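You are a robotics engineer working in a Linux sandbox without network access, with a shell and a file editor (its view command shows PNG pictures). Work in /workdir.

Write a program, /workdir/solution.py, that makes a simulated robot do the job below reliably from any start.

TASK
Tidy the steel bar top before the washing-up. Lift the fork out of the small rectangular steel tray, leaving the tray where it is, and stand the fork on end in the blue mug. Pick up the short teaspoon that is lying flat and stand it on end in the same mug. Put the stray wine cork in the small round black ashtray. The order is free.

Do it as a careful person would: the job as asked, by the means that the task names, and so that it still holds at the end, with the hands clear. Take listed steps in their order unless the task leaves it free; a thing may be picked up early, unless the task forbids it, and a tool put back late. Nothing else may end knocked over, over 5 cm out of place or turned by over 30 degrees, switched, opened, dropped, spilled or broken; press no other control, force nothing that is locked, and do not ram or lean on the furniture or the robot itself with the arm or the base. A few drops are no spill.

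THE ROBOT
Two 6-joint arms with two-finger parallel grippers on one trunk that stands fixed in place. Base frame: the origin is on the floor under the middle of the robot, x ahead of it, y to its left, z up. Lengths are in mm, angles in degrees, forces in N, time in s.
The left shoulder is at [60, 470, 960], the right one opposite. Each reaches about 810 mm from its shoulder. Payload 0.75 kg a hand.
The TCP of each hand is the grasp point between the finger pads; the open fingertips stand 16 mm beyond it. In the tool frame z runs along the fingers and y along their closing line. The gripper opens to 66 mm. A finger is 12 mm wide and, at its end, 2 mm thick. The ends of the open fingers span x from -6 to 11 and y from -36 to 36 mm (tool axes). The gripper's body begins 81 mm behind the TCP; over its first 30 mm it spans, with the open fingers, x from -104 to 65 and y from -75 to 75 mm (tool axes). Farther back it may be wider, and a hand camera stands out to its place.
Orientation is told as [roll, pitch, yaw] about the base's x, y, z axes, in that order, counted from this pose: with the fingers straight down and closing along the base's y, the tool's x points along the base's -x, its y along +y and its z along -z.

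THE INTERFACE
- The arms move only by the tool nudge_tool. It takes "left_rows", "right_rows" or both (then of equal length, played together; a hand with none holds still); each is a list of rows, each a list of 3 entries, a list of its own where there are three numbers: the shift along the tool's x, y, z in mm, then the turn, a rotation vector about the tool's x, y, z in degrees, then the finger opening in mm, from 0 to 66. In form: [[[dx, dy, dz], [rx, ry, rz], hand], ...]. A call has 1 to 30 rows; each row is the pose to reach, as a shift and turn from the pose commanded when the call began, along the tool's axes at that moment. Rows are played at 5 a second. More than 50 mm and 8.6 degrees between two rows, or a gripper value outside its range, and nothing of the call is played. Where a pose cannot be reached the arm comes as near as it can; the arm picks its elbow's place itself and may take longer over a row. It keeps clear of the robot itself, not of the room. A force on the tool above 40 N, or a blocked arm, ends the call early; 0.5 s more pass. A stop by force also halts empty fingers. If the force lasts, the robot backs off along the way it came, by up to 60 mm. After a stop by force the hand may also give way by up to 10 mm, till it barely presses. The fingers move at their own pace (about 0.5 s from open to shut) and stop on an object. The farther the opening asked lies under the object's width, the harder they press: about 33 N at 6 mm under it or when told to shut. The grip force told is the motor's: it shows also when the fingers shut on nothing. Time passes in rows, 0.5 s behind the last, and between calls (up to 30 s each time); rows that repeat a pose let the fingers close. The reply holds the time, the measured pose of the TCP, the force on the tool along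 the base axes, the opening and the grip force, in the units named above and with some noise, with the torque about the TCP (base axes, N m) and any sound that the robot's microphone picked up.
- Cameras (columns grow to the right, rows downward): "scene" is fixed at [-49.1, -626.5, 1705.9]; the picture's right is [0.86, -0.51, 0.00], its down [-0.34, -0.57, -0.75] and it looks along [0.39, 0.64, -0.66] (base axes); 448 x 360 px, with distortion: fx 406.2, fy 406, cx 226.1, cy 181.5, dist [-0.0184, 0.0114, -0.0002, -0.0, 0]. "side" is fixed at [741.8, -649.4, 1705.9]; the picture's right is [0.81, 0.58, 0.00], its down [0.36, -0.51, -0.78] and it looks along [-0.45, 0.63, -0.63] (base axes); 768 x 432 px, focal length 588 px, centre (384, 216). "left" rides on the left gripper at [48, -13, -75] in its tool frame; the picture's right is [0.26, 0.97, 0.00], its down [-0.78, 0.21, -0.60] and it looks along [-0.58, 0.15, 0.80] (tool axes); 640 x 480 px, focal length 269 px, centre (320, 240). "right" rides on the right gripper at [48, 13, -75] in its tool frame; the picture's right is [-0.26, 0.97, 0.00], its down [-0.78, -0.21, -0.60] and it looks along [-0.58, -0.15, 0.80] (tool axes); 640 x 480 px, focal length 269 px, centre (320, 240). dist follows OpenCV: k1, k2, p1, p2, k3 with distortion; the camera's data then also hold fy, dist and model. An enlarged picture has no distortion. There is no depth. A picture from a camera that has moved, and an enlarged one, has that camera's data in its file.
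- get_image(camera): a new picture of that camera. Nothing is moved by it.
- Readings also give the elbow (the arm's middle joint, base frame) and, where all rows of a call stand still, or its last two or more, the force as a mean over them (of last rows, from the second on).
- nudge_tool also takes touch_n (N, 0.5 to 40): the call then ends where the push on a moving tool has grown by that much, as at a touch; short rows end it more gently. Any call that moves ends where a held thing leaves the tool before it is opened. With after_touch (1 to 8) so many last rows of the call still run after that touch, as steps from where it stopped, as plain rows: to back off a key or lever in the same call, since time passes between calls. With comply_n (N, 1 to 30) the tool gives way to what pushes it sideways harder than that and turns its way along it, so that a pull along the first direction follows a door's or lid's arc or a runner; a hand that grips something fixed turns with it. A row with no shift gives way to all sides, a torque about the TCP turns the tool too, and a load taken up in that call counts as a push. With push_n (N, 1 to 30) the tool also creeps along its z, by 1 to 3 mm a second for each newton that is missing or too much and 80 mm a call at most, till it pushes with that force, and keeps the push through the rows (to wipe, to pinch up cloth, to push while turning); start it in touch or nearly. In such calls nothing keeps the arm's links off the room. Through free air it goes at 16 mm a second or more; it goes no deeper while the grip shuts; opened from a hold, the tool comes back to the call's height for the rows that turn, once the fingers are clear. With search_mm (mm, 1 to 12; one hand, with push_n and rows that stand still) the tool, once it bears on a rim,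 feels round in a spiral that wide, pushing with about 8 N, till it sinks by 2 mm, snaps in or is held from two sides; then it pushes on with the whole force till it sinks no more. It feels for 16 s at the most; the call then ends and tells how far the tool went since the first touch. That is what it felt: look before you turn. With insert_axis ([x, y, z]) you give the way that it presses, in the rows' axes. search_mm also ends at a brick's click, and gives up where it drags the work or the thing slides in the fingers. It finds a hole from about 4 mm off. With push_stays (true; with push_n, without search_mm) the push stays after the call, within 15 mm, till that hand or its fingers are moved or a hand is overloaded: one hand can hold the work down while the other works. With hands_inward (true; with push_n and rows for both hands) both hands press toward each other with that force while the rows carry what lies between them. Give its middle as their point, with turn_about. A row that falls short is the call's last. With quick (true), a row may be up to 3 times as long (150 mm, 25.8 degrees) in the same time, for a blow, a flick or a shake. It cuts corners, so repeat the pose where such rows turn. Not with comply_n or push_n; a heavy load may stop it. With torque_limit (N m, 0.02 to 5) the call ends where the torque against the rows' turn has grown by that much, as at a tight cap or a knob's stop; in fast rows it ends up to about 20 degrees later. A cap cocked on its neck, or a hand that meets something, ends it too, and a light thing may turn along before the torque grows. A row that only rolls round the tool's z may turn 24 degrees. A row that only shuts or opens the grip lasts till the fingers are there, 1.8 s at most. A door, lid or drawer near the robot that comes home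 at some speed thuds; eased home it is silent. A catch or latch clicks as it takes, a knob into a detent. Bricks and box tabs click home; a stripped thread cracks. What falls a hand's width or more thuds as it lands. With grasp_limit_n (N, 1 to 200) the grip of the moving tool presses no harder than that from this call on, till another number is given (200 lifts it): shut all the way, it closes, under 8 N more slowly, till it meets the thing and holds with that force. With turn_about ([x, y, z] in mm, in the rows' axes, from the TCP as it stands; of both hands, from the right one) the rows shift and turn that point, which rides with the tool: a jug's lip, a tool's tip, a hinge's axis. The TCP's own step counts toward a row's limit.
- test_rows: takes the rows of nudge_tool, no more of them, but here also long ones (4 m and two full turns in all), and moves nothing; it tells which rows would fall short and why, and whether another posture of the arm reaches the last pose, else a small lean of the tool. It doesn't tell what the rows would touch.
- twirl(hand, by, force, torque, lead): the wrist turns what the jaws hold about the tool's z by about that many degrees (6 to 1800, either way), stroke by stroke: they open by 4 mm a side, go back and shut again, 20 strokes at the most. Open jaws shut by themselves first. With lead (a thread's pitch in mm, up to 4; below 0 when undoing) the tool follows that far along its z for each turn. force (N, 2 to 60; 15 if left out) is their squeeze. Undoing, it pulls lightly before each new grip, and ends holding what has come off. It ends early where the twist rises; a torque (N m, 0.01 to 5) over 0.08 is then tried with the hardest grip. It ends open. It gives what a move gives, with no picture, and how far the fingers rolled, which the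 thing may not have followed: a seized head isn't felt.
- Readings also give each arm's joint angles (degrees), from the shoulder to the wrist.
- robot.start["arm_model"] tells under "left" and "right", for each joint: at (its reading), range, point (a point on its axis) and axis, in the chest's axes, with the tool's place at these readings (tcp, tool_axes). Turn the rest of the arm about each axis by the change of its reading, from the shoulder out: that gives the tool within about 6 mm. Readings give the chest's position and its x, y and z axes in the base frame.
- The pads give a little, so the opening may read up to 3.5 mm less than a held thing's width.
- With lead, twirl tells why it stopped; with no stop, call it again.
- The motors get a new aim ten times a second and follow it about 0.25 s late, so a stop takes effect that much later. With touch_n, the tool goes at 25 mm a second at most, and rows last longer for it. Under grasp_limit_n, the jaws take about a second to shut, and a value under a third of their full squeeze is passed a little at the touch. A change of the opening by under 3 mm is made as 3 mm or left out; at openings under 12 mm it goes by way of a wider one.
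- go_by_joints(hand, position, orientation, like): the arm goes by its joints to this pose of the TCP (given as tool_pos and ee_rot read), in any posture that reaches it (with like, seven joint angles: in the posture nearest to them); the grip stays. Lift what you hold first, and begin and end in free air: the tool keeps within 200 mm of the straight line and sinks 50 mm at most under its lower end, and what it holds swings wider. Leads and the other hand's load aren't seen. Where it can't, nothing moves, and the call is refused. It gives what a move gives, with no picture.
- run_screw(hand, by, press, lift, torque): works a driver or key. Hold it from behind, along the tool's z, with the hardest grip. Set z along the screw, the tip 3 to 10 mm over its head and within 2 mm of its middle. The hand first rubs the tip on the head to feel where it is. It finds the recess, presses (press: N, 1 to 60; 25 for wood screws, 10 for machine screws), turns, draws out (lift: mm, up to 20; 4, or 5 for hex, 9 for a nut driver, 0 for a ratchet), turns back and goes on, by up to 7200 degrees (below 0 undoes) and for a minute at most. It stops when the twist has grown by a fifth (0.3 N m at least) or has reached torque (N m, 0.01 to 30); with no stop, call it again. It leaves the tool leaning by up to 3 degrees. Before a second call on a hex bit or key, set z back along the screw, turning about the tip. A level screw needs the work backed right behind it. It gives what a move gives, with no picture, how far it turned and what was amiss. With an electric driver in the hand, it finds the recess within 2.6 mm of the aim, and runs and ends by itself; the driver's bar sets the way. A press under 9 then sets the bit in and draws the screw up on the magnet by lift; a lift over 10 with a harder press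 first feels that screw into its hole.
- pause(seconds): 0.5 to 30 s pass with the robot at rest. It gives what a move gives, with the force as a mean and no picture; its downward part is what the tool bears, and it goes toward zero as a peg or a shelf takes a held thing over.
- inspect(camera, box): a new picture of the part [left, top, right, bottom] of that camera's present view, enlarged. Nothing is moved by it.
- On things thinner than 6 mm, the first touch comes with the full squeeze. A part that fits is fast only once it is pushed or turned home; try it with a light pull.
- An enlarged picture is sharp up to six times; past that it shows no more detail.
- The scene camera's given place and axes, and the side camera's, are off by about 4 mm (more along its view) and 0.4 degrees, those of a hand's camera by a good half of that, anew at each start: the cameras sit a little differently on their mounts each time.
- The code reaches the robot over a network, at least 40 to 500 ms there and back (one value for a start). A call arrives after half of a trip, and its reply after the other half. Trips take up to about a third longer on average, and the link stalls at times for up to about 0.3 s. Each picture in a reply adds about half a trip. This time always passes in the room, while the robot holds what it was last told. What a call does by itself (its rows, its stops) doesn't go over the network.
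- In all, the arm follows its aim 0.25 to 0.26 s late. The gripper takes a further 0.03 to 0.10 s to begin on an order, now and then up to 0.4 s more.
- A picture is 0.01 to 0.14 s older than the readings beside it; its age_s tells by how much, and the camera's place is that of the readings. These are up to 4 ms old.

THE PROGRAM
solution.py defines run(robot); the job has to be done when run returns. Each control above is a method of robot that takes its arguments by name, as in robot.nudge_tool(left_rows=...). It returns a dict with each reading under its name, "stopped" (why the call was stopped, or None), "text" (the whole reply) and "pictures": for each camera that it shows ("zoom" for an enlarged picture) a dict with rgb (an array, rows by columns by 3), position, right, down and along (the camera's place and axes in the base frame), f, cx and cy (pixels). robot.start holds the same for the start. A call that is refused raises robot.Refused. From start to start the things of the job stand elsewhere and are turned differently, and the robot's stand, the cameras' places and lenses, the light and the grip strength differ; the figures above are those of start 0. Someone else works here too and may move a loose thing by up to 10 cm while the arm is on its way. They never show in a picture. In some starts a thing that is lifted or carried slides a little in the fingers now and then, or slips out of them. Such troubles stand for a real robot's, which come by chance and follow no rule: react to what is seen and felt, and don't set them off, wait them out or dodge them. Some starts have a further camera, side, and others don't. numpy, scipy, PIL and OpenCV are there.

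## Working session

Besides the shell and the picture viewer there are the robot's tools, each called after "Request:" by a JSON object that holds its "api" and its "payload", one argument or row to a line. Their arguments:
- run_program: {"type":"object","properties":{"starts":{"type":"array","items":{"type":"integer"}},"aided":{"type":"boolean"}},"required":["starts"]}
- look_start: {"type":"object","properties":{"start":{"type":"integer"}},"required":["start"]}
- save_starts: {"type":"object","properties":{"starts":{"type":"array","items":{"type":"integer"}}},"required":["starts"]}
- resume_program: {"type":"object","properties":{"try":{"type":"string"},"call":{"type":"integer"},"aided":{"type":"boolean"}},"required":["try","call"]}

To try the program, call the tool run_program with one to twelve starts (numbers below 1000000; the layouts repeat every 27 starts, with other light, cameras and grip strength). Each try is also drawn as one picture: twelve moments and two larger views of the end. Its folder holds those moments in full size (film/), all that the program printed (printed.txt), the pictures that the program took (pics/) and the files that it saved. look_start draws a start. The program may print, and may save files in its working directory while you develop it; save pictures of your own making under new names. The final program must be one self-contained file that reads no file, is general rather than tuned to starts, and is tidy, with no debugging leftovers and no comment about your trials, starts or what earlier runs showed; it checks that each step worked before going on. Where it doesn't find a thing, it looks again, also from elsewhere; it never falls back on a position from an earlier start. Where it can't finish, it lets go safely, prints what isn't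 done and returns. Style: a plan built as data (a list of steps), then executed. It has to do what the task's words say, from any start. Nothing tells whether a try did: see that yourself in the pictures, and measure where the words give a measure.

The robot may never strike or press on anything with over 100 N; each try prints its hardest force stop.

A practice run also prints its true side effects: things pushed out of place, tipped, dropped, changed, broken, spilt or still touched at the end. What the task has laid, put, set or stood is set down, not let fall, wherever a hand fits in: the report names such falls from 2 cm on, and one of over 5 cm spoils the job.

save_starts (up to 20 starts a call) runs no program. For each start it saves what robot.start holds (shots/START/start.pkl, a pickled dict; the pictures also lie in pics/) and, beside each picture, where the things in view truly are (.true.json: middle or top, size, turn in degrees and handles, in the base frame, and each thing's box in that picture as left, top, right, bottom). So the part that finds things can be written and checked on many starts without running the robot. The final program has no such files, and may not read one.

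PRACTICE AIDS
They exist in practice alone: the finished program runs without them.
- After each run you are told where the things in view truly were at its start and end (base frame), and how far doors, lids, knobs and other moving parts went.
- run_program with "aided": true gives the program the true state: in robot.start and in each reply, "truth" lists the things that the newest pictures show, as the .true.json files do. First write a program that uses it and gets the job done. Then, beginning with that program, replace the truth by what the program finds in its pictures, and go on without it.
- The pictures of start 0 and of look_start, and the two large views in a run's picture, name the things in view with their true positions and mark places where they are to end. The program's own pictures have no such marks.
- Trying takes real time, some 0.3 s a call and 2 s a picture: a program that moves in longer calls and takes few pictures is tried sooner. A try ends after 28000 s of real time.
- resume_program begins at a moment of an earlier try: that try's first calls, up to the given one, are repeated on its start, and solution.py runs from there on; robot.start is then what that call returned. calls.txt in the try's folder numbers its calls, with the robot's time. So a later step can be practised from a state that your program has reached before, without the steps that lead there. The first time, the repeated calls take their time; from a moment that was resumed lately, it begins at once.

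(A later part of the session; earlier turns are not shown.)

```bash
cd /workdir && cat src/a_head.py src/b_bar.py src/c_kin.py src/f_arm.py src/g_plan.py
```

```text
"""Tidy the bar top: the cork into the ashtray, the teaspoon and the fork on end into the mug.

All places are in the bar's frame: mm, with the base frame's axes and heights. Where the bar
stands, and how each arm differs from its readings, is measured from the ribs in the steel top.
Poses are 4 x 4 matrices, and most functions take whole stacks of them.
"""
from dataclasses import dataclass, replace
from functools import partial
from itertools import permutations, product
from typing import Callable, NamedTuple

import cv2
import numpy as np
from scipy.fft import irfft2, rfft2
from scipy.ndimage import correlate1d, gaussian_filter1d
from scipy.optimize import least_squares
from scipy.spatial.distance import cdist
from scipy.spatial.transform import Rotation

HANDS = ("left", "right")
X, Y, Z = range(3)


class Setback(Exception):
    """A step did not work out and may be tried again."""


# ---------------------------------------------------------------------------- poses

def shift(x=0.0, y=0.0, z=0.0):
    x, y, z = np.broadcast_arrays(x, y, z)
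    pose = np.tile(np.eye(4), x.shape + (1, 1))
    pose[..., :3, 3] = np.stack([x, y, z], -1)
    return pose


def turn(axis, degrees):
    angle = np.radians(degrees)
    i, j = (axis + 1) % 3, (axis + 2) % 3
    pose = np.tile(np.eye(4), np.shape(angle) + (1, 1))
    pose[..., i, i] = pose[..., j, j] = np.cos(angle)
    pose[..., j, i] = np.sin(angle)
    pose[..., i, j] = -np.sin(angle)
    return pose


def twist(vector):
    """The pose that turns by a rotation vector (first three, degrees) and shifts by the rest."""
    vector = np.asarray(vector, float)
    pose = shift(*np.moveaxis(vector[..., 3:], -1, 0))
    pose[..., :3, :3] = Rotation.from_rotvec(vector[..., :3], degrees=True).as_matrix()
    return pose


def untwist(pose):
    return np.concatenate([Rotation.from_matrix(pose[..., :3, :3]).as_rotvec(degrees=True),
                           pose[..., :3, 3]], -1)


def transform(pose, points):
    return points @ np.swapaxes(pose[..., :3, :3], -1, -2) + pose[..., None, :3, 3]


def carry(pose, balls):
    """Moves balls (x, y, z, radius) by a pose."""
    centres = transform(pose, balls[:, :3])
    return np.concatenate([centres, np.broadcast_to(balls[:, 3:], centres.shape[:-1] + (1,))], -1)


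def heading(pose):
    return np.degrees(np.arctan2(pose[..., 1, 0], pose[..., 0, 0]))


def grid(*values):
    """Every combination of the values, as one array for each argument."""
    return np.array(list(product(*values)), float).T


inverse = np.linalg.inv
norm = np.linalg.norm


# ---------------------------------------------------------------------------- the bar

TOP = 920.0
STEEL = ((-140, 285), (-130, 800))      # x and y range of the flat top beside the sink
# Each fan of ribs: its centre, the radius where the ribs begin, and their outer ends.
RIB_FANS = (
    ((-127.9, 708.3), 100, (
        (-68.2, 187.2), (-23.0, 181.4), (28.9, 180.8), (78.7, 184.0), (79.7, 264.9),
        (76.2, 331.2), (78.8, 393.6), (76.4, 450.3), (84.2, 527.5), (79.7, 593.9),
        (77.0, 661.3), (81.0, 728.7), (77.9, 803.7), (73.9, 905.0), (41.2, 941.8))),
    ((59.3, -146.5), 82, (
        (248.8, -87.2), (249.8, -36.4), (248.3, 18.9), (249.1, 74.7), (242.8, 128.6),
        (202.5, 135.6), (158.8, 146.7), (109.5, 142.2), (59.5, 129.1), (9.4, 129.0),
        (-90.7, 124.4), (-137.9, 117.5), (-137.4, 57.1), (-136.5, 5.5), (-138.4, -46.1),
        (-140.4, -114.1))),
)
BAR_EDGES = (((-168, -500), (-168, 1000)), ((286, -500), (286, 250)), ((-100, -134), (200, -134)))
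# The bar's equipment, as rods (end, end, radius): beer tower, sink tap, cups, bin and beer taps.
FITTINGS = [((155, 455, 1196), (155, 1100, 1196), 50), ((155, 670, TOP), (155, 670, 1196), 50),
            ((267, -364, TOP), (267, -364, 1020), 60), ((267, -364, 1050), (120, -345, 1040), 35),
            ((105, 480, TOP), (105, 480, 1110), 35), ((195, 335, TOP), (195, 335, 1060), 87)]
for tap in (455, 565, 765):
    FITTINGS += [((50, tap, 1196), (225, tap, 1196), 27), ((50, tap, 1196), (50, tap, 1310), 18),
                 ((46, tap, 1196), (42, tap, 1110), 10)]
BACK_ZONES = ((300, -2000, 1110), (165, 440, 1170))    # kept out of: beyond this x and y, under this z


# ---------------------------------------------------------------------------- the things

def box_distance(*excess):
    """The signed distance from a box, given how far a point lies beyond its faces along each axis."""
    return np.sqrt(sum(np.maximum(e, 0) ** 2 for e in excess)) + np.minimum(np.maximum.reduce(excess), 0)


def rod_distance(points, start, end, radius):
    axis = np.subtract(end, start, dtype=np.float32)
    offset = points - np.float32(start)
    offset -= np.clip(offset @ axis / (axis @ axis), 0, 1)[..., None] * axis
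    return np.sqrt(np.einsum("...i,...i", offset, offset)) - radius


def rod_balls(start, end, radius):
    count = 2 + int(norm(np.subtract(end, start)) / radius / 1.2)
    return np.linspace((*start, radius), (*end, radius), count)


def circle(radius, z, count=48):
    angle = np.arange(count) * 2 * np.pi / count
    return np.c_[radius * np.cos(angle), radius * np.sin(angle), np.full(count, z)]


def sides(length, width, z):
    """The ends of a rectangle's four sides."""
    corners = np.array([(1, -1, 1), (1, 1, 1), (-1, 1, 1), (-1, -1, 1)]) * [length / 2, width / 2, z]
    return zip(corners, np.roll(corners, 1, 0))


@dataclass
class Dish:
    """An open thing with an upright wall; it is round unless it has a length."""
    width: float
    height: float
    wall: float
    floor: float
    length: float = None

    def inset(self, points):
        x, y = points[..., 0], points[..., 1]
        if self.length:
            return np.minimum(self.length / 2 - abs(x), self.width / 2 - abs(y))
        return self.width / 2 - np.hypot(x, y)

    def distance(self, points):
        return box_distance(abs(self.inset(points) - self.wall / 2) - self.wall / 2, points[..., 2] - self.height)

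    def support(self, points):
        """The height at which it bears something laid over the points."""
        inset = self.inset(points)
        return np.select([inset > self.wall + 1, inset > -1], [self.floor, self.height])

    def balls(self):
        if self.length:
            return np.vstack([rod_balls(*side, 13) for side in sides(self.length, self.width, 15)])
        return np.c_[circle((self.width - self.wall) / 2, self.height - 9, 20), np.full(20, 9)]


class Mug(Dish):
    BODY = (0, 0, 16), (0, 0, 78), 43
    HANDLE = (((45, 0, 75), (68, 0, 72), 9), ((68, 0, 72), (66, 0, 30), 9), ((66, 0, 30), (45, 0, 22), 9))

    def distance(self, points):
        return np.minimum.reduce([super().distance(points)] + [rod_distance(points, *rod) for rod in self.HANDLE])

    def balls(self):
        return np.vstack([rod_balls(*rod) for rod in (self.BODY, *self.HANDLE)])


@dataclass
class Piece:
    """A long thing as it lies: at each place along x, its half width and its middle's height."""
    along: tuple
    half_width: tuple
    height: tuple

    def section(self, x):
        return np.interp(x, self.along, self.half_width), np.interp(x, self.along, self.height)

    def line(self, start, end, step, side=0.0, margin=0.0):
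        """Points along it, so many half widths and a margin off its middle."""
        x = np.arange(start, end + 1, step)
        half_width, height = self.section(x)
        return np.c_[x, side * (half_width + margin), height]

    def distance(self, points):
        half_width, height = self.section(points[..., 0])
        return box_distance(abs(points[..., 0]) - self.along[-1], abs(points[..., 1]) - half_width,
                            abs(points[..., 2] - height) - np.minimum(half_width, height))

    def balls(self):
        middle = self.line(self.along[0] + 6, self.along[-1] - 4, 8)
        return np.c_[middle, self.section(middle[:, 0])[0] + 3]


SHAPES = {
    "mug": Mug(78, 95, 4, 6),
    "ashtray": Dish(78, 28, 6, 8),
    "tray": Dish(150, 25, 2, 4, length=200),
    "cork": Piece((-22, 22), (11, 11), (11, 11)),
    "fork": Piece((-97.5, -94, -80, -27, 10, 18, 30, 41, 50, 75, 97.5),
                  (1.5, 5, 5.4, 4, 2.5, 3.2, 8.5, 11.5, 12, 11.5, 10.5),
                  (2, 2, 3, 7, 11, 11, 7, 3, 2, 8, 20)),
    "teaspoon": Piece((-70, -68, -63, -20, 15, 24, 27, 33, 41, 48, 57, 64, 68, 70),
                      (1, 3.2, 4.3, 3.6, 2.2, 2.5, 6.5, 11.3, 13.8, 14.3, 12.5, 9, 5.2, 1),
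                      (2, 2, 2.5, 7, 11, 12, 12, 11, 10, 10, 10, 10, 10, 10)),
}


def room_distance(points, things):
    """The distance of points from everything but the bar's top."""
    gaps = [rod_distance(points, *rod) for rod in FITTINGS]
    gaps += [box_distance(x - points[..., 0], y - points[..., 1], points[..., 2] - z) for x, y, z in BACK_ZONES]
    gaps += [SHAPES[name].distance(transform(np.float32(inverse(pose)), points)) for name, pose in things.items()]
    return np.minimum.reduce(gaps)


def blockers_of(things):
    """Balls that fill the fittings and the things, which hide what lies behind them."""
    return np.vstack([rod_balls(*rod) for rod in FITTINGS]
                     + [carry(pose, SHAPES[name].balls()) for name, pose in things.items()])


def resting_poses(name, places, things):
    """The poses of a thing at places (x, y, heading); a piece lies on the floors and rims under it."""
    poses = shift(places[:, 0], places[:, 1], TOP) @ turn(Z, places[:, 2])
    shape = SHAPES[name]
    if not isinstance(shape, Piece):
        return poses
    middle = shape.line(shape.along[0] + 2, shape.along[-1] - 2, 3)
    points, needed = transform(poses, middle), np.zeros((len(poses), len(middle)))
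    for dish in {"tray", "ashtray"} & set(things):
        support = SHAPES[dish].support(transform(inverse(things[dish]), points))
        needed = np.maximum(needed, support - middle[:, 2] + middle[:, 2].min())
    pitches = np.array(sorted(range(-24, 25, 2), key=abs))
    lifts = (needed[:, None] + np.sin(np.radians(pitches))[:, None] * middle[:, 0]).max(2)
    return poses @ shift(z=lifts.min(1)) @ turn(Y, pitches[lifts.argmin(1)])

# ---------------------------------------------------------------------------- the arms

SHOULDERS = {"left": np.array([60.0, 470.0, 960.0]), "right": np.array([60.0, -470.0, 960.0])}
UPPER_ARM, UPPER_ARM_BEND, FOREARM, HAND = 305.85, 11.23, 300.0, 199.75
JOINT_MIN = np.array([-120, -60, 34, -169, -99, -169])
JOINT_MAX = np.array([120, 64, 165, 169, 120, 169])
JOINT_WEIGHT = np.array([1.5, 1.5, 1.0, 0.5, 0.6, 0.3])    # how much a degree of each joint counts
OPEN = 66.0
FINGERTIP, FINGERTIP_HALF = 16.0, 6.0
# A finger's sections along the tool: z, from x, to x, thickness.
FINGER = ((16, -6, 6, 2), (3, -10, 8, 7), (-10, -14, 10, 12), (-25, -19, 12, 19),
          (-45, -26, 15, 32), (-62, -30, 19, 38))
PALM = [(x, y, -101, 22) for x in (-22, 0) for y in (-56, -19, 19, 56)] + [
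    (-82, 0, -110, 30), (-50, 0, -110, 22), (0, 0, -140, 32), (0, 0, -170, 34), (0, 0, -200, 36)]
BODY_MARGIN = 7.0


def hand_camera(hand):
    """The pose of a hand's camera in the tool frame; its axes are right, down and along."""
    side = 1 if hand == "right" else -1
    return shift(48, 13 * side, -75) @ turn(Z, 90 + 15.15 * side) @ turn(X, -36.6)


def finger_corners(gap, side):
    return np.array([(x, side * (gap / 2 + y), z) for z, x0, x1, thick in FINGER
                     for x in (x0, x1) for y in (0, thick)])


def links(shoulder, joints):
    """The poses of the forearm (at the elbow) and of the tool."""
    waist, lift, bend, roll, pitch, spin = np.moveaxis(joints, -1, 0)
    elbow = (shift(*shoulder) @ turn(Z, waist) @ turn(Y, lift + UPPER_ARM_BEND) @ shift(z=UPPER_ARM)
             @ turn(Y, bend - UPPER_ARM_BEND))
    return elbow, elbow @ shift(z=FOREARM) @ turn(Z, roll) @ turn(Y, pitch) @ turn(Z, spin) @ shift(z=HAND)


def solve(shoulder, tool, flip, spare=0):
    """The joints for tool poses, the wrist bent one way or the other (flip: 1, -1); NaN if none."""
    x, y, z = np.moveaxis(tool[..., :3, 3] - HAND * tool[..., :3, 2] - shoulder, -1, 0)
    cosine = (x * x + y * y + z * z - UPPER_ARM ** 2 - FOREARM ** 2) / (2 * UPPER_ARM * FOREARM)
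    bend = np.arccos(np.clip(cosine, -1, 1))
    lift = np.arctan2(np.hypot(x, y), z) - np.arctan2(FOREARM * np.sin(bend),
                                                      UPPER_ARM + FOREARM * np.cos(bend))
    waist = np.arctan2(y, x)
    wrist = turn(Y, -np.degrees(lift + bend)) @ turn(Z, -np.degrees(waist)) @ tool
    joints = np.degrees(np.stack([
        waist, lift, bend, np.arctan2(flip * wrist[..., 1, 2], flip * wrist[..., 0, 2]),
        flip * np.arccos(np.clip(wrist[..., 2, 2], -1, 1)),
        np.arctan2(flip * wrist[..., 2, 1], -flip * wrist[..., 2, 0])], -1))
    joints += [0, -UPPER_ARM_BEND, UPPER_ARM_BEND, 0, 0, 0]
    joints[((joints < JOINT_MIN - spare) | (joints > JOINT_MAX + spare)).any(-1)] = np.nan
    return joints


def arm_balls(hand, shoulder, joints, gap):
    """Balls that cover the fingers, then the rest of the arm."""
    elbow, tool = links(shoulder, joints)
    fingers = np.vstack([finger_corners(gap, side) for side in (-1, 1)])
    camera = hand_camera(hand)[:3, 3]
    palm = np.array(PALM + [(*camera, 17), (28, camera[1], -90, 14)], float)
    forearm = np.array([(0, 0, z, 36 if z > 150 else 42 - z / 10) for z in range(0, 300, 40)], float)
    body = np.concatenate([carry(tool, palm), carry(elbow, forearm)], -2) + [0, 0, 0, BODY_MARGIN]
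    return carry(tool, np.c_[fingers, np.zeros(len(fingers))]), body


def give(joints):
    """How far each joint rests beyond its command, and how far it trails in the direction that it last moved."""
    reach = norm((links(np.zeros(3), joints)[0] @ shift(z=FOREARM))[:2, 3]) / 500
    sag, play = [0, 1.96 * reach - 0.76, 0, 0, 0.14, 0], [0.13, 0.8 * reach + 0.33, 0.38, 0.17, 0.23, 0.2]
    return np.array(sag), np.array(play)


def travel(start, end):
    return norm((end - start) * JOINT_WEIGHT, axis=-1)



# ---------------------------------------------------------------------------- moving

REST = np.array([0.0, -25.0, 90.0, 0.0, 105.0, 0.0])
ROW_SHIFT, ROW_TURN, ROWS_PER_CALL = 36.0, 6.6, 28


class Load(NamedTuple):
    name: str
    pose: np.ndarray    # in the tool frame


class Arm:
    """Moves one arm along paths of true joints, with allowance for its errors, sag and play."""

    def __init__(self, robot, hand, calibration):
        self.robot, self.hand, self.calibration = robot, hand, calibration
        self.slack = np.zeros(6)    # where each joint stands within its play, from -1 to 1
        self.opening = OPEN
        self.load = None
        self.least_bend = 44.0      # with a straighter elbow, friction reads as a force on the tool
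        self.note(robot.start)

    def note(self, reply):
        mirror = -1 if self.hand == "left" else 1
        self.readings = np.delete(reply[f"{self.hand}_joint angles"], 2) * [mirror, 1, 1, mirror, 1, mirror]
        self.gap = reply[f"{self.hand}_finger_gap"]
        self.borne = reply[f"{self.hand}_contact_force"][2]

    @property
    def shoulder(self):
        return self.calibration.shoulder(self.hand)

    @property
    def joints(self):
        return self.readings + self.calibration.joint_errors(self.hand)

    @property
    def tool(self):
        return links(self.shoulder, self.joints)[1]

    @property
    def height(self):
        return self.tool[2, 3]

    def balls(self):
        fingers, body = arm_balls(self.hand, self.shoulder, self.joints, self.gap)
        upper_arm = np.linspace([*self.shoulder, 50], [*body[len(PALM) + 2, :3], 45], 6)
        return np.vstack([fingers.reshape(-1, 4, 4).mean(1) + [0, 0, 0, 17], body, upper_arm])

    def aim(self, joints):
        """The tool pose to command so that the joints come to rest as given."""
        sag, play = give(joints)
        return links(self.shoulder, joints - self.calibration.joint_errors(self.hand) - sag + play * self.slack)[1]

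    def send(self, moves):
        """Plays poses that are given relative to the present command."""
        rows = [[move[3:], move[:3], float(self.opening)] for move in untwist(np.array(moves)).tolist()]
        try:
            reply = self.robot.nudge_tool(**{f"{self.hand}_rows": rows})
        except self.robot.Refused as refusal:
            raise Setback(f"the {self.hand} arm refused a move: {refusal}") from refusal
        self.note(reply)
        if reply["stopped"]:
            self.slack = np.zeros(6)
            if "force" in reply["stopped"] and self.joints[2] < self.least_bend + 3:
                self.least_bend += 4
            raise Setback(f"the {self.hand} arm stopped: {reply['stopped']}")

    def play(self, steps):
        start, before, moves = inverse(self.aim(self.joints)), self.joints, []
        for joints in steps:
            self.slack = np.clip(self.slack + np.clip(3 * (joints - before) / give(joints)[1], -0.6, 0.6), -1, 1)
            moves.append(start @ self.aim(joints))
            before = joints
        self.send(moves)

    def follow(self, path, pace=1.0):
        """Goes along a dense path, easing in and out; tells whether the joints have kept to it."""
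        steps = untwist(inverse(links(self.shoulder, path[:-1])[1]) @ links(self.shoulder, path[1:])[1])
        rows = np.maximum.reduce([norm(steps[:, 3:], axis=1) / ROW_SHIFT, norm(steps[:, :3], axis=1) / ROW_TURN,
                                  abs(np.diff(path, axis=0)).max(1) / 10]) / pace
        rows = np.r_[0, rows.cumsum()]
        speeds = np.ones(int(rows[-1]) + 4)
        speeds[[0, -1]], speeds[[1, -2]] = 0.25, 0.65
        marks = speeds.cumsum() / speeds.sum() * rows[-1]
        steps = np.transpose([np.interp(marks, rows, joint) for joint in path.T])
        for part in np.array_split(steps, 1 + len(steps) // ROWS_PER_CALL):
            self.play([*part, part[-1]])
            if abs(self.joints - part[-1]).max() > 8:
                return False
        return True

    def glide(self, tool, pace=0.5):
        """Goes straight to a tool pose nearby."""
        start = self.tool
        poses = start @ twist(np.linspace(0, 1, 12)[:, None] * untwist(inverse(start) @ tool))
        path = solve(self.shoulder, poses, np.sign(self.joints[4]), spare=5)
        if np.isnan(path).any() or abs(np.diff(path, axis=0)).max() > 15 or not self.follow(path, pace):
            raise Setback(f"the {self.hand} arm cannot go straight there")

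    def touch_down(self, tool, depth):
        """Goes to a pose and on down in small steps, by a depth or until it bears on something; then eases off."""
        self.glide(tool, 0.4)
        lag = max(0, self.height - tool[2, 3] - 8)     # how far the command has gone on without the tool
        while self.height > tool[2, 3] - depth and lag < (3.5 if self.borne > 12 else 11):
            before = self.height
            self.send([shift(*-3 * self.tool[2, :3])] * 2)
            sunk = max(0, before - self.height)
            lag = 0 if sunk > 1.5 else lag + 3 - sunk
        if lag > 3.5:
            self.send([shift(*lag * self.tool[2, :3])] * 2)

    def grip(self, opening):
        self.opening = opening
        self.send([np.eye(4)] * 4)


# ---------------------------------------------------------------------------- planning

DOWN = turn(Y, 180)        # the tool with its fingers straight down
TIGHT, ROOMY = 4.0, 20.0   # clearance that is needed, and that is wanted
HOVER = 55.0
WITHDRAWAL = ((20, 6), (32, 42))     # up and back from where the fingers have let go
GRIP_PLACES = {"teaspoon": (-36, -44, -30), "fork": (-42, -30, -54)}
NOWHERE = np.zeros((1, 4))


@dataclass
class Options:
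    """Poses to choose from, with what speaks against each."""
    poses: np.ndarray
    cost: np.ndarray


@dataclass
class Space:
    """What one arm has to keep clear of, with the finger opening and the load that it has."""
    arm: Arm
    things: dict
    gap: float
    other_arm: np.ndarray
    load: np.ndarray = None
    margin: float = 0.0

    def clearance(self, joints, on_top=False):
        """The least distance from anything; on_top lets the fingers touch the bar's top."""
        fingers, body = arm_balls(self.arm.hand, self.arm.shoulder, joints, self.gap)
        parts = [body, fingers]
        if self.load is not None:
            parts.append(carry(links(self.arm.shoulder, joints)[1], self.load))
        balls = np.concatenate(parts, -2).astype(np.float32)
        gaps = room_distance(balls[..., :3], self.things) - balls[..., 3]
        raised = body if on_top else balls
        outer = np.concatenate([body, balls[..., body.shape[-2]::6, :]], -2)
        apart = (cdist(outer[..., :3].reshape(-1, 3), self.other_arm[:, :3]) - self.other_arm[:, 3]).min(1)
        return np.minimum.reduce([gaps.min(-1), (raised[..., 2] - raised[..., 3]).min(-1) - TOP,
                                  (apart.reshape(outer.shape[:-1]) - outer[..., 3]).min(-1) - ROOMY]) - self.margin

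    def strain(self, joints):
        """The cost of a nearly straight elbow."""
        bend = joints[..., 2] - self.arm.least_bend
        return np.maximum(14 - bend, 0) ** 2 / 12 + np.maximum(-bend, 0) ** 2

    def strokes(self, tools, on_top=True):
        """Which series of tool poses the arm can follow, in either wrist posture: index, joints, cost."""
        joints = np.concatenate([solve(self.arm.shoulder, tools, flip) for flip in (1, -1)])
        step = np.nan_to_num(abs(np.diff(joints, axis=1)), nan=999).max((1, 2), initial=0)
        usable = np.flatnonzero((step < 25) & ~np.isnan(joints).any((1, 2)))
        joints = joints[usable]
        clearance = self.clearance(joints, on_top).min(1)
        cost = (np.maximum(ROOMY - clearance, 0) ** 2 / 8 + self.strain(joints).max(1)
                + np.maximum(18 - abs(joints[..., 4]).min(1), 0) ** 2 / 8)
        clear = clearance > TIGHT
        return usable[clear] % len(tools), joints[clear], cost[clear]

    def takings(self, tools):
        """The ways to come down along the fingers to these tool poses."""
        return self.strokes(tools[:, None] @ shift(z=np.array([-HOVER, -HOVER / 2, 0])))

    def placings(self, goals, rise, grip):
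        """The ways to lower a piece, held by this grip, to its goals and then to draw the fingers off."""
        up, back = WITHDRAWAL[-1]
        tools = [short_of(goals.poses, height) @ grip for height in (rise, rise / 2, 2)]
        tools.append(shift(z=up) @ goals.poses @ grip @ shift(z=-back))
        which, joints, cost = self.strokes(np.stack(tools, 1))
        return which, joints, cost + goals.cost[which]

    def route(self, start, goal):
        """A curve of joints that keeps clear of everything, and any load low over the bar's top."""
        def curves(bends, count):
            t = np.linspace(0, 1, count)[:, None]
            bent = 6.75 * t * (1 - t) * np.hstack([1 - t, t]) @ bends.reshape(-1, 2, 6)
            return np.clip(start + t * (goal - start) + bent,
                           np.minimum(JOINT_MIN, start), np.maximum(JOINT_MAX, start))

        def score(bends):
            joints = curves(bends, 26)
            clearance = self.clearance(joints[:, 1:-1])
            cost = (travel(joints[:, 1:], joints[:, :-1]).sum(1) / 5 + self.strain(joints).mean(1)
                    + (np.maximum(1.5 * ROOMY - clearance, 0) ** 3).mean(1) / 100
                    + 5 * np.maximum(wanted - clearance, 0).max(1))
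            if self.load is not None:
                middle = transform(links(self.arm.shoulder, joints)[1], self.load[:, :3]).mean(-2)
                astray = np.maximum(np.min(STEEL, 1) + 40 - middle[..., :2], 0).sum(-1)
                cost += (astray / 2 + (middle[..., 2] - TOP) / 5).mean(1)
            return -cost

        straight = curves(np.zeros(12), 80)[0]
        clearance = self.clearance(straight)
        wanted = min(ROOMY, clearance[0] - 1, clearance[-1] - 1)
        if (self.load is None or travel(start, goal) < 15) and clearance.min() > wanted:
            return straight
        for reach in (8, 16, 30):
            spread = np.diag(np.tile(reach / np.sqrt(JOINT_WEIGHT), 2) ** 2)
            joints = curves(climb(score, np.zeros(12), spread, 14, 60)[1], 80)[0]
            if self.clearance(joints).min() > min(2 * TIGHT, wanted - 2):
                return joints
        raise Setback(f"the {self.arm.hand} arm has no free way")


def short_of(goal, height):
    """A piece's pose on its way down; a leaning one comes aslant, so that its head enters in the middle."""
    way = goal[..., :3, 0] * goal[..., 2:3, 0] + [0, 0, 1]
    return shift(*np.moveaxis(height * way / way[..., 2:], -1, 0)) @ goal


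def viewpoints(hand, target, distances):
    """Tool poses that show a point in the free part of the hand's picture."""
    around, slant, spin, distance = grid(range(0, 360, 30), (6, 18, 30, 42, 52), range(0, 360, 30), distances)
    gaze = hand_camera(hand) @ turn(X, 24)
    sight = turn(Z, around) @ turn(Y, slant) @ turn(Z, spin) @ DOWN @ shift(z=-distance)
    return Options(shift(*target) @ sight @ inverse(gaze), (slant / 8) ** 2 + (distance - distances[0]) / 12)


def grasps(name):
    """Ways to pinch a lying piece: tool poses in its frame, with the fingertips on the top."""
    if name == "cork":
        x, tilt, lean, spin = grid([0], range(-45, 46, 15), range(-20, 21, 10), (0, 180))
        cost = (tilt / 12) ** 2 + (lean / 3) ** 2
    else:
        x, tilt, lean, spin = grid(GRIP_PLACES[name], range(-48, 49, 8), (-8, 0, 8), (0, 180))
        cost = (tilt / 12) ** 2 + (lean / 1.2) ** 2 + abs(x - GRIP_PLACES[name][0]) / 2
    half_width, height = SHAPES[name].section(x)
    tool = shift(x, 0, height) @ turn(X, lean) @ turn(Y, -tilt) @ turn(Z, spin) @ DOWN
    lowest = FINGERTIP_HALF * abs(tool[:, 2, 0]) + (half_width + 4) * abs(tool[:, 2, 1])
    depth = (height - lowest) / -tool[:, 2, 2]
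    return Options(tool @ shift(z=depth - FINGERTIP), cost)


def standing_in(name, vessel):
    """Poses of a utensil standing head down, in the frame of its vessel; leaning back, it settles less upright."""
    piece = SHAPES[name]
    spin, lean = grid(range(0, 360, 10), (-10, 0, 8, 16, 22))
    foot = shift(-piece.along[-1], 0, -piece.height[-1])
    middle = piece.section(piece.along[-1] - 90)[1] - piece.height[-1]
    back = 45 * np.tan(np.radians(lean)) - middle / 2
    poses = turn(Z, spin) @ shift(-back, 0, SHAPES[vessel].floor) @ turn(Y, lean) @ turn(Z, 180) @ turn(Y, 90) @ foot
    return Options(poses, ((lean - 10) / 5) ** 2 + 100 * (lean < 0))


def leaning_in(name, vessel):
    """Poses that a utensil may settle in against the rim of its vessel, in that one's frame."""
    dish, piece = SHAPES[vessel], SHAPES[name]
    place, swing, lean = grid(range(0, 360, 3), range(-45, 46, 15), range(16, 45, 4))
    within = (dish.height - dish.floor) / np.cos(np.radians(np.minimum(lean, 36)))
    rim = turn(Z, place) @ shift(dish.width / 2 - dish.wall - 2, 0, dish.height)
    return rim @ turn(Z, swing) @ turn(Y, lean + 90) @ shift(within - piece.along[-1], 0, -6)


def rolling_in(name, vessel):
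    """Poses that a round piece may settle in on the floor of its vessel, in that one's frame."""
    x, y, spin = grid(range(-9, 10, 3), range(-15, 16, 3), range(0, 180, 10))
    return turn(Z, spin) @ shift(x, y, SHAPES[vessel].floor)


def lying_in(name, vessel):
    """Poses of a round piece lying in the middle of its vessel, in that one's frame."""
    spin, roll = grid(range(0, 360, 15), range(-20, 21, 10))
    radius = SHAPES[name].height[0]
    poses = shift(z=SHAPES[vessel].floor + radius) @ turn(Z, spin) @ turn(X, roll) @ shift(z=-radius)
    return Options(poses, (roll / 5) ** 2)


def free_places(name, things):
    """Poses in which a piece can lie on the bar's top, well away from its edges and from everything."""
    x, y, spin = grid(range(-70, 140, 50), range(-20, 420, 50), range(0, 360, 30))
    poses = shift(x, y, TOP) @ turn(Z, spin)
    balls = carry(poses, SHAPES[name].balls())
    clear = (room_distance(balls[..., :3], things) - balls[..., 3]).min(1) > ROOMY
    return poses[clear & (balls[..., :2] > np.min(STEEL, 1) + ROOMY).all((1, 2))]
```

```bash
cd /workdir && cat src/i_job.py
```

```text
# ---------------------------------------------------------------------------- looking

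HALVES = (((-150, 280), (-130, 280)), ((-150, 250), (180, 600)))
SURVEY = {"right": (((-130, 130), (-90, 90)), ((-100, 260), (70, 250))),
          "left": (((-140, 60), (340, 580)), ((-140, 80), (130, 370)))}
NEARBY = 110     # how far from its last place a thing is sought


def lattice(area):
    return grid(*(np.linspace(*span, 5) for span in area), [TOP]).T


class Workplace:
    """The robot at the bar, with what it knows of where the things are."""

    def __init__(self, robot):
        self.robot = robot
        self.calibration = Calibration()
        self.arms = {hand: Arm(robot, hand, self.calibration) for hand in HANDS}
        self.whole = robot.start["pictures"]
        self.fixed = [camera for camera in self.whole if camera not in HANDS]
        self.things = {}        # the poses of the things that are not in a hand
        self.stowed = set()     # the pieces that have been let go in their vessels
        self.vain = []          # the places from which a camera has looked in vain

    def other(self, arm):
        return next(other for other in self.arms.values() if other is not arm)

    def others(self, *names):
        return {name: pose for name, pose in self.things.items() if name not in names}

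    def balls(self, name):
        return carry(self.things[name], SHAPES[name].balls())

    def space(self, arm):
        load = arm.load and carry(arm.load.pose, SHAPES[arm.load.name].balls())
        margin = 25 if self.calibration.fits[arm.hand] < 2 else 0
        return Space(arm, self.things, arm.gap, self.other(arm).balls(), load, margin)

    def go(self, arm, joints):
        for _ in range(3):
            if travel(arm.joints, joints) < 2:
                return
            if arm.follow(self.space(arm).route(arm.joints, joints), 0.8 if arm.load else 1):
                return
        raise Setback(f"the {arm.hand} arm does not keep to its way")

    def rest(self):
        for arm in self.arms.values():
            self.go(arm, REST)

    def view(self, camera, picture):
        arm = self.arms.get(camera)
        pose = self.calibration.camera_pose(camera, told_pose(picture), arm and arm.readings)
        view = make_view(picture, pose, np.vstack([other.balls() for other in self.arms.values() if other is not arm]))
        return without_fingers(view, camera, arm.gap) if arm else view

    def learn(self, camera, picture):
        arm = self.arms.get(camera)
        blockers = blockers_of(self.things) if self.calibration.fits["bar"] else NOWHERE
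        return self.calibration.learn(self.view(camera, picture), camera, told_pose(picture),
                                      arm and arm.readings, blockers)

    def snap(self, arm):
        return self.learn(arm.hand, self.robot.get_image(camera=arm.hand)["pictures"][arm.hand])

    def zoom(self, camera, points):
        """An enlarged picture from a fixed camera that takes in the points."""
        whole = self.view(camera, self.whole[camera])
        size, pixels = np.array(whole.free.shape[::-1]), whole.pixels(points)
        half = np.clip((np.ptp(pixels, axis=0) / size).max() / 2, 0.1, 0.5) * size
        middle = np.clip((pixels.min(0) + pixels.max(0)) / 2, half, size - half)
        box = np.round([*middle - half, *middle + half]).astype(int).tolist()
        return self.robot.inspect(camera=camera, box=box)["pictures"]["zoom"]

    def overview(self):
        return [self.learn(camera, self.zoom(camera, lattice(area))) for camera in self.fixed for area in HALVES]

    def glance(self, arm, name):
        """Views of a thing and its surroundings, from a hand's camera and from the fixed ones."""
        surroundings = lattice(self.things[name][:2, 3, None] + [-130, 130])
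        points = np.vstack([surroundings, self.balls(name)[:, :3] + [0, 0, 100]])
        return [self.snap(arm)] + [self.view(camera, self.zoom(camera, points)) for camera in self.fixed]

    def face(self, arm, points, distances, ignored, near=None):
        """Brings a hand's camera to a place from which it sees the points, not far from some joints."""
        tools, space = viewpoints(arm.hand, points.mean(0), distances), self.space(arm)
        which, joints, cost = replace(space, margin=space.margin + ROOMY).strokes(tools.poses[:, None], on_top=False)
        if not len(which):
            raise Setback(f"the {arm.hand} hand finds no place to look from")
        cameras = tools.poses[which] @ hand_camera(arm.hand)
        views = replace(self.view(arm.hand, self.whole[arm.hand]), pose=cameras)
        seen = views.sees(points, blockers_of(self.others(*ignored))).mean(1)
        cost += tools.cost[which] + 100 * (1 - seen) + travel(arm.joints if near is None else near, joints[:, 0]) / 6
        for eye in self.vain:
            cost += np.maximum(130 - norm(cameras[:, :3, 3] - eye, axis=1), 0) / 3
        self.go(arm, joints[cost.argmin(), 0])

    def spot(self, name, views, area):
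        """Notes where the views show a thing within an area; tells whether they do."""
        others = self.others(name, *self.stowed)
        pose, before = detect(name, views, area, others), self.things.get(name)
        if pose is None:
            return False
        if name == "mug":
            unmoved = before is not None and norm((pose - before)[:2, 3]) < 20
            pose = pose @ turn(Z, heading(before) - heading(pose)) if unmoved else turned_to_handle(pose, views, others)
        self.things[name] = pose
        return True

    def follow_up(self, name, views):
        return self.spot(name, views, around(self.things[name], NEARBY))

    def look_at(self, arm, name, near=None):
        """Takes a close look at a thing, and forgets its place if it is not about there."""
        self.face(arm, self.balls(name)[:, :3], (210, 270), [name], near)
        if not self.follow_up(name, self.glance(arm, name)):
            del self.things[name]
            raise Setback(f"the {name} is not where it was")

    def look_round(self):
        """Views of the whole top from every camera."""
        views = []
        for hand, areas in SURVEY.items():
            arm = self.arms[hand]
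            self.go(self.other(arm), REST)
            for area in areas:
                self.face(arm, lattice(area), (310, 380), set(self.things) - {"mug"})
                views.append(self.snap(arm))
        self.rest()
        return views + self.overview()

    def survey(self):
        """Finds all the things anew, looking from other places too if one is missing; gives the views."""
        held = {arm.load.name for arm in self.arms.values() if arm.load}
        missing, views = [name for name in SHAPES if name not in self.stowed | held], []
        for _ in range(2):
            fresh = self.look_round()
            views += fresh
            self.things = self.others(*missing)
            missing = [name for name in missing if not self.spot(name, views, STEEL)]
            if not missing:
                break
            self.vain += [view.pose[:3, 3] for view in fresh]
        return views

    def find_bar(self):
        """Takes pictures until the ribs in several of them agree on where the bar stands."""
        looks = [self.overview] + [partial(self.snap, arm) for arm in self.arms.values()]
        for order in permutations(looks):
            self.calibration.reset()
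            for look in order:
                look()
            if self.calibration.fits["bar"] > 1:
                self.spot("mug", self.overview(), STEEL)
                return
        raise Setback("the pictures do not show where the bar stands")


# ---------------------------------------------------------------------------- handling

DETOUR = 45.0       # the cost of laying a piece down on its way, to take a better grip
LAYING_RISE = 45.0
EMPTY = 0.6         # the most that the opening reads with nothing between the fingers
SNAGGED = 15.0      # a piece that stops so far above its goal has caught on something
SIDESTEPS = ((7, 0), (6, 12), (12, 0), (6, -12))    # away from a handle in the vessel, and across it


@dataclass(frozen=True)
class Errand:
    piece: str
    vessel: str
    resting: Callable    # gives the poses that the piece may be left in
    settling: Callable   # and those that it may come to by itself
    rise: float          # from how high it is lowered
    width: tuple         # the least and the most that the opening reads when it is taken well
    opening: float       # of the fingers, to take it
    parting: float       # and to let it go


class Courier:
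    """Takes one piece to its vessel. Its actions raise a Setback unless they see or feel that they have worked."""

    def __init__(self, place, errand):
        self.place, self.errand = place, errand
        self.piece, self.vessel = errand.piece, errand.vessel
        self.arm = self.grip = self.origin = self.goal = None
        self.above = None      # the tool pose from which the hand has gone down, while it is down
        self.detour = False    # whether the piece goes onto the top instead of into its vessel
        self.in_doubt = False  # whether the piece needs a second look before the fingers feel for it
        self.snags = 0         # how often it has caught on its way into the vessel
        self.setbacks = 0      # after every third one, all things are sought anew
        self.confirmed = False

    def lying(self):
        return self.piece in set(self.place.things) - self.place.stowed

    def holding(self):
        return bool(self.arm and self.arm.load)

    def out_of_hand(self):
        return not self.lying() and not self.holding()

    def lost(self):
        return self.vessel not in self.place.things or not (self.piece in self.place.things or self.holding())

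    def finished(self):
        return self.confirmed

    def inside(self):
        things = self.place.things
        return {self.piece, self.vessel} <= set(things) and norm((things[self.piece] - things[self.vessel])[:2, 3]) < 20

    def gripping(self):
        return self.holding() and self.arm.gap > EMPTY

    def feel(self):
        if not self.gripping():
            raise Setback(f"the fingers no longer hold the {self.piece}")

    def space(self, arm, gap):
        return Space(arm, self.place.others(self.piece, *self.place.stowed), gap, NOWHERE)

    def takings(self, arm, tools):
        return self.space(arm, self.errand.opening).takings(tools)

    def placings(self, arm, goals, grip):
        return self.space(arm, self.errand.parting).placings(*goals, grip)

    def sidestep(self):
        """A shift that keeps the piece off another one in its vessel; it is a new one after each snag."""
        for other in ERRANDS:
            if other.vessel == self.vessel and other.piece in self.place.stowed:
                axes = turn(Z, heading(self.place.things[other.piece]))[:2, :2]
                return shift(*axes @ SIDESTEPS[self.snags % len(SIDESTEPS)])
        return shift()

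    def goals(self, detour):
        """Where the piece may be put, and from how high it is lowered there."""
        place = self.place
        if not detour:
            resting, vessel = self.errand.resting(self.piece, self.vessel), place.things[self.vessel]
            return replace(resting, poses=self.sidestep() @ vessel @ resting.poses), self.errand.rise
        poses = free_places(self.piece, place.others(self.piece))
        onward = np.full(len(poses), 300.0)
        if self.vessel in place.things:
            grips = grasps(self.piece)
            for arm, k in product(place.arms.values(), np.argsort(grips.cost)[:30]):
                placing = self.placings(arm, self.goals(False), grips.poses[k])[2]
                if len(placing):
                    which, _, taking = self.takings(arm, poses @ grips.poses[k])
                    np.minimum.at(onward, which, grips.cost[k] + taking + placing.min())
        if self.holding():
            poses, onward = np.vstack([poses, [self.origin]]), np.r_[onward, 400]
        return Options(poses, DETOUR + onward), LAYING_RISE

    def choose(self):
        """Picks the arm and the grip that suit both the taking and the placing; gives the joints above the piece."""
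        grips, least, best = grasps(self.piece), np.inf, None
        for detour in (False, True):
            if least < DETOUR + 25:
                break
            goals = self.goals(detour)
            for arm in self.place.arms.values():
                which, joints, cost = self.takings(arm, self.place.things[self.piece] @ grips.poses)
                cost += grips.cost[which] + 5 * (arm is not self.arm)
                for k in np.argsort(cost):
                    if cost[k] + goals[0].cost.min(initial=np.inf) >= least:
                        break
                    _, ends, placing = self.placings(arm, goals, grips.poses[which[k]])
                    total = cost[k] + (placing + travel(joints[k, 0], ends[:, 0]) / 10).min(initial=np.inf)
                    if total < least:
                        least, best = total, (arm, grips.poses[which[k]], detour, joints[k, 0])
        if best is None:
            del self.place.things[self.piece]
            raise Setback(f"no hand gets a grip on the {self.piece}")
        self.arm, self.grip, self.detour, above = best
        self.place.go(self.place.other(self.arm), REST)
        return above

    def hover(self):
        """Goes above the best goal for the grip that the hand has."""
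        arm = self.arm
        for detour in (self.detour, True):
            goals = self.goals(detour)
            which, joints, cost = self.placings(arm, goals, self.grip)
            if len(which):
                k = (cost + travel(arm.joints, joints[:, 0]) / 10).argmin()
                self.detour, self.goal = detour, goals[0].poses[which[k]]
                self.place.go(arm, joints[k, 0])
                self.feel()
                return
        raise Setback(f"the {self.piece} cannot be put anywhere")

    def locate(self):
        self.place.survey()
        if self.vessel not in self.place.things:
            raise Setback(f"the {self.vessel} is not in sight")
        if self.inside():
            self.place.stowed.add(self.piece)

    def approach(self):
        place, name = self.place, self.piece
        above = self.choose()
        place.look_at(self.arm, name, above)
        above = self.choose()
        place.go(self.arm, above)
        pose = detect_again(name, place.glance(self.arm, name), place.things[name], place.others(name))
        self.in_doubt = pose is None and not self.in_doubt
        if self.in_doubt:
            raise Setback(f"the {name} is not seen under the hand")
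        if pose is not None:
            place.things[name] = pose

    def take(self):
        arm = self.arm
        tool = self.place.things[self.piece] @ self.grip
        self.above, arm.opening = arm.tool, self.errand.opening
        arm.glide(tool @ shift(z=-25))
        arm.touch_down(shift(z=7) @ tool, 20)
        arm.grip(0)
        if not self.errand.width[0] < arm.gap < self.errand.width[1]:
            raise Setback(f"the fingers have not closed on the {self.piece}")
        self.origin, arm.load = self.place.things.pop(self.piece), Load(self.piece, inverse(self.grip))
        arm.glide(arm.tool @ shift(z=-HOVER))
        self.above = None
        self.feel()

    def bring(self):
        place = self.place
        self.hover()
        if self.detour:
            return
        expected = place.things[self.vessel]
        if not place.follow_up(self.vessel, place.glance(self.arm, self.vessel)):
            place.look_at(self.arm, self.vessel)
        drift = (place.things[self.vessel] - expected)[:3, 3]
        if norm(drift) < 10:       # the load hides part of the vessel, so the earlier sight counts as much
            place.things[self.vessel] = shift(*drift / 2) @ expected
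        self.hover()

    def lower(self):
        arm, place = self.arm, self.place
        self.above, level = arm.tool, (self.goal @ self.grip)[2, 3]
        halfway = (arm.height - level) / 2
        arm.glide(short_of(self.goal, halfway) @ self.grip, 0.4)
        if arm.height < level + halfway + SNAGGED:
            arm.touch_down(short_of(self.goal, 12) @ self.grip, 12.5)
        self.feel()
        if self.detour:
            return
        if arm.height > level + SNAGGED:
            self.snags += 1
            self.detour = self.snags % 2 == 0      # it may have slid in the fingers, so it is taken anew
            raise Setback(f"the {self.piece} has caught on something")
        expected = place.things[self.vessel]
        place.follow_up(self.vessel, place.glance(arm, self.vessel))
        if norm((place.things[self.vessel] - expected)[:2, 3]) > 18:
            raise Setback(f"the {self.vessel} is no longer under the hand")

    def release(self):
        arm, place = self.arm, self.place
        arm.grip(self.errand.parting)
        arm.load, place.things[self.piece] = None, self.goal
        if not self.detour:
            place.stowed.add(self.piece)
        tool = arm.tool
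        for up, back in WITHDRAWAL:
            arm.glide(shift(z=up) @ tool @ shift(z=-back))
        self.above, arm.opening = None, OPEN

    def look_inside(self):
        """Looks into the vessel from up to three places; gives the pose in which the piece is seen there, or None."""
        place, piece, vessel = self.place, self.piece, self.vessel
        poses, earlier = self.errand.settling(piece, vessel), []
        ends = transform(place.things[vessel] @ poses[::97], SHAPES[piece].balls()[:1, :3])[:, 0]
        arm = self.arm or min(place.arms.values(), key=lambda arm: norm(arm.shoulder - ends[0]))
        for _ in range(3):
            place.face(arm, np.vstack([ends, place.balls(vessel)[:, :3]]), (250, 310), [vessel, *place.stowed])
            views = place.glance(arm, vessel)
            if place.follow_up(vessel, views):
                others = place.others(vessel, *place.stowed)
                pose = detect_inside(piece, earlier + views, place.things[vessel], poses, others)
                if pose is not None:
                    return pose
                earlier.append(views[0])
            place.vain.append(views[0].pose[:3, 3])
        return None

    def confirm(self):
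        """The piece has to be seen in its vessel or, having been let go in there, to lie nowhere else on the top."""
        place, pose = self.place, self.look_inside()
        if pose is not None:
            place.things[self.piece] = pose
            place.stowed.add(self.piece)
        elif self.piece in place.stowed and place.spot(self.piece, place.survey(), STEEL) and not self.inside():
            place.stowed.remove(self.piece)
        self.confirmed = self.piece in place.stowed
        if not self.confirmed:
            raise Setback(f"the {self.piece} is not in the {self.vessel}")

    def recover(self):
        """After a setback: notes whether the piece is still held, and brings the hand back up."""
        arm = self.arm
        self.setbacks += 1
        if self.setbacks % 3 == 0 and self.lying():
            del self.place.things[self.piece]
        if arm is None:
            return
        if not self.gripping():
            arm.load = None
            arm.grip(max(arm.gap, self.errand.opening))
        if self.above is not None:
            above, self.above = self.above, None
            arm.glide(above)
        if not arm.load:
            arm.opening = OPEN

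    def lay_aside(self):
        self.detour = True
        self.hover()
        self.lower()
        self.release()


# ---------------------------------------------------------------------------- the plan

TRIES = 12
ERRANDS = (Errand("cork", "ashtray", lying_in, rolling_in, rise=45, width=(15, 26), opening=42, parting=31),
           Errand("teaspoon", "mug", standing_in, leaning_in, rise=122, width=(EMPTY, 14), opening=30, parting=22),
           Errand("fork", "mug", standing_in, leaning_in, rise=122, width=(EMPTY, 14), opening=24, parting=22))


def always():
    return True


@dataclass(frozen=True)
class Step:
    title: str
    actions: list                  # each with the condition under which it is due
    finished: Callable = always
    remedy: Callable = always      # applied after a setback, before the step begins again
    vital: bool = False            # whether nothing may follow if it fails


def make_plan(place):
    plan = [Step("find the bar", [(place.find_bar, always)], vital=True)]
    for errand in ERRANDS:
        courier = Courier(place, errand)
        actions = [(courier.locate, courier.lost),
                   (courier.approach, courier.lying),
                   (courier.take, courier.lying),
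                   (courier.bring, courier.holding),
                   (courier.lower, courier.holding),
                   (courier.release, courier.holding),
                   (courier.confirm, courier.out_of_hand)]
        plan += [Step(f"put the {errand.piece} in the {errand.vessel}", actions, courier.finished, courier.recover),
                 Step(f"let go of the {errand.piece}", [(courier.lay_aside, courier.holding)],
                      remedy=courier.recover, vital=True)]
    return plan + [Step("draw the hands clear", [(place.rest, always)])]


def attempt(action):
    try:
        action()
        return True
    except Setback as setback:
        print(f"Setback: {setback}")
        return False


def execute(step):
    """Goes through a step's actions until it is finished; tells whether it is."""
    for _ in range(TRIES):
        if not all(attempt(action) for action, due in step.actions if due()):
            attempt(step.remedy)
        elif step.finished():
            return True
    return False


def run(robot):
    plan, undone = make_plan(Workplace(robot)), []
    while plan:
        step = plan.pop(0)
        if not execute(step):
            undone.append(step)
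            if step.vital:
                break
    for step in undone + plan:
        print(f"Not done: {step.title}")
```

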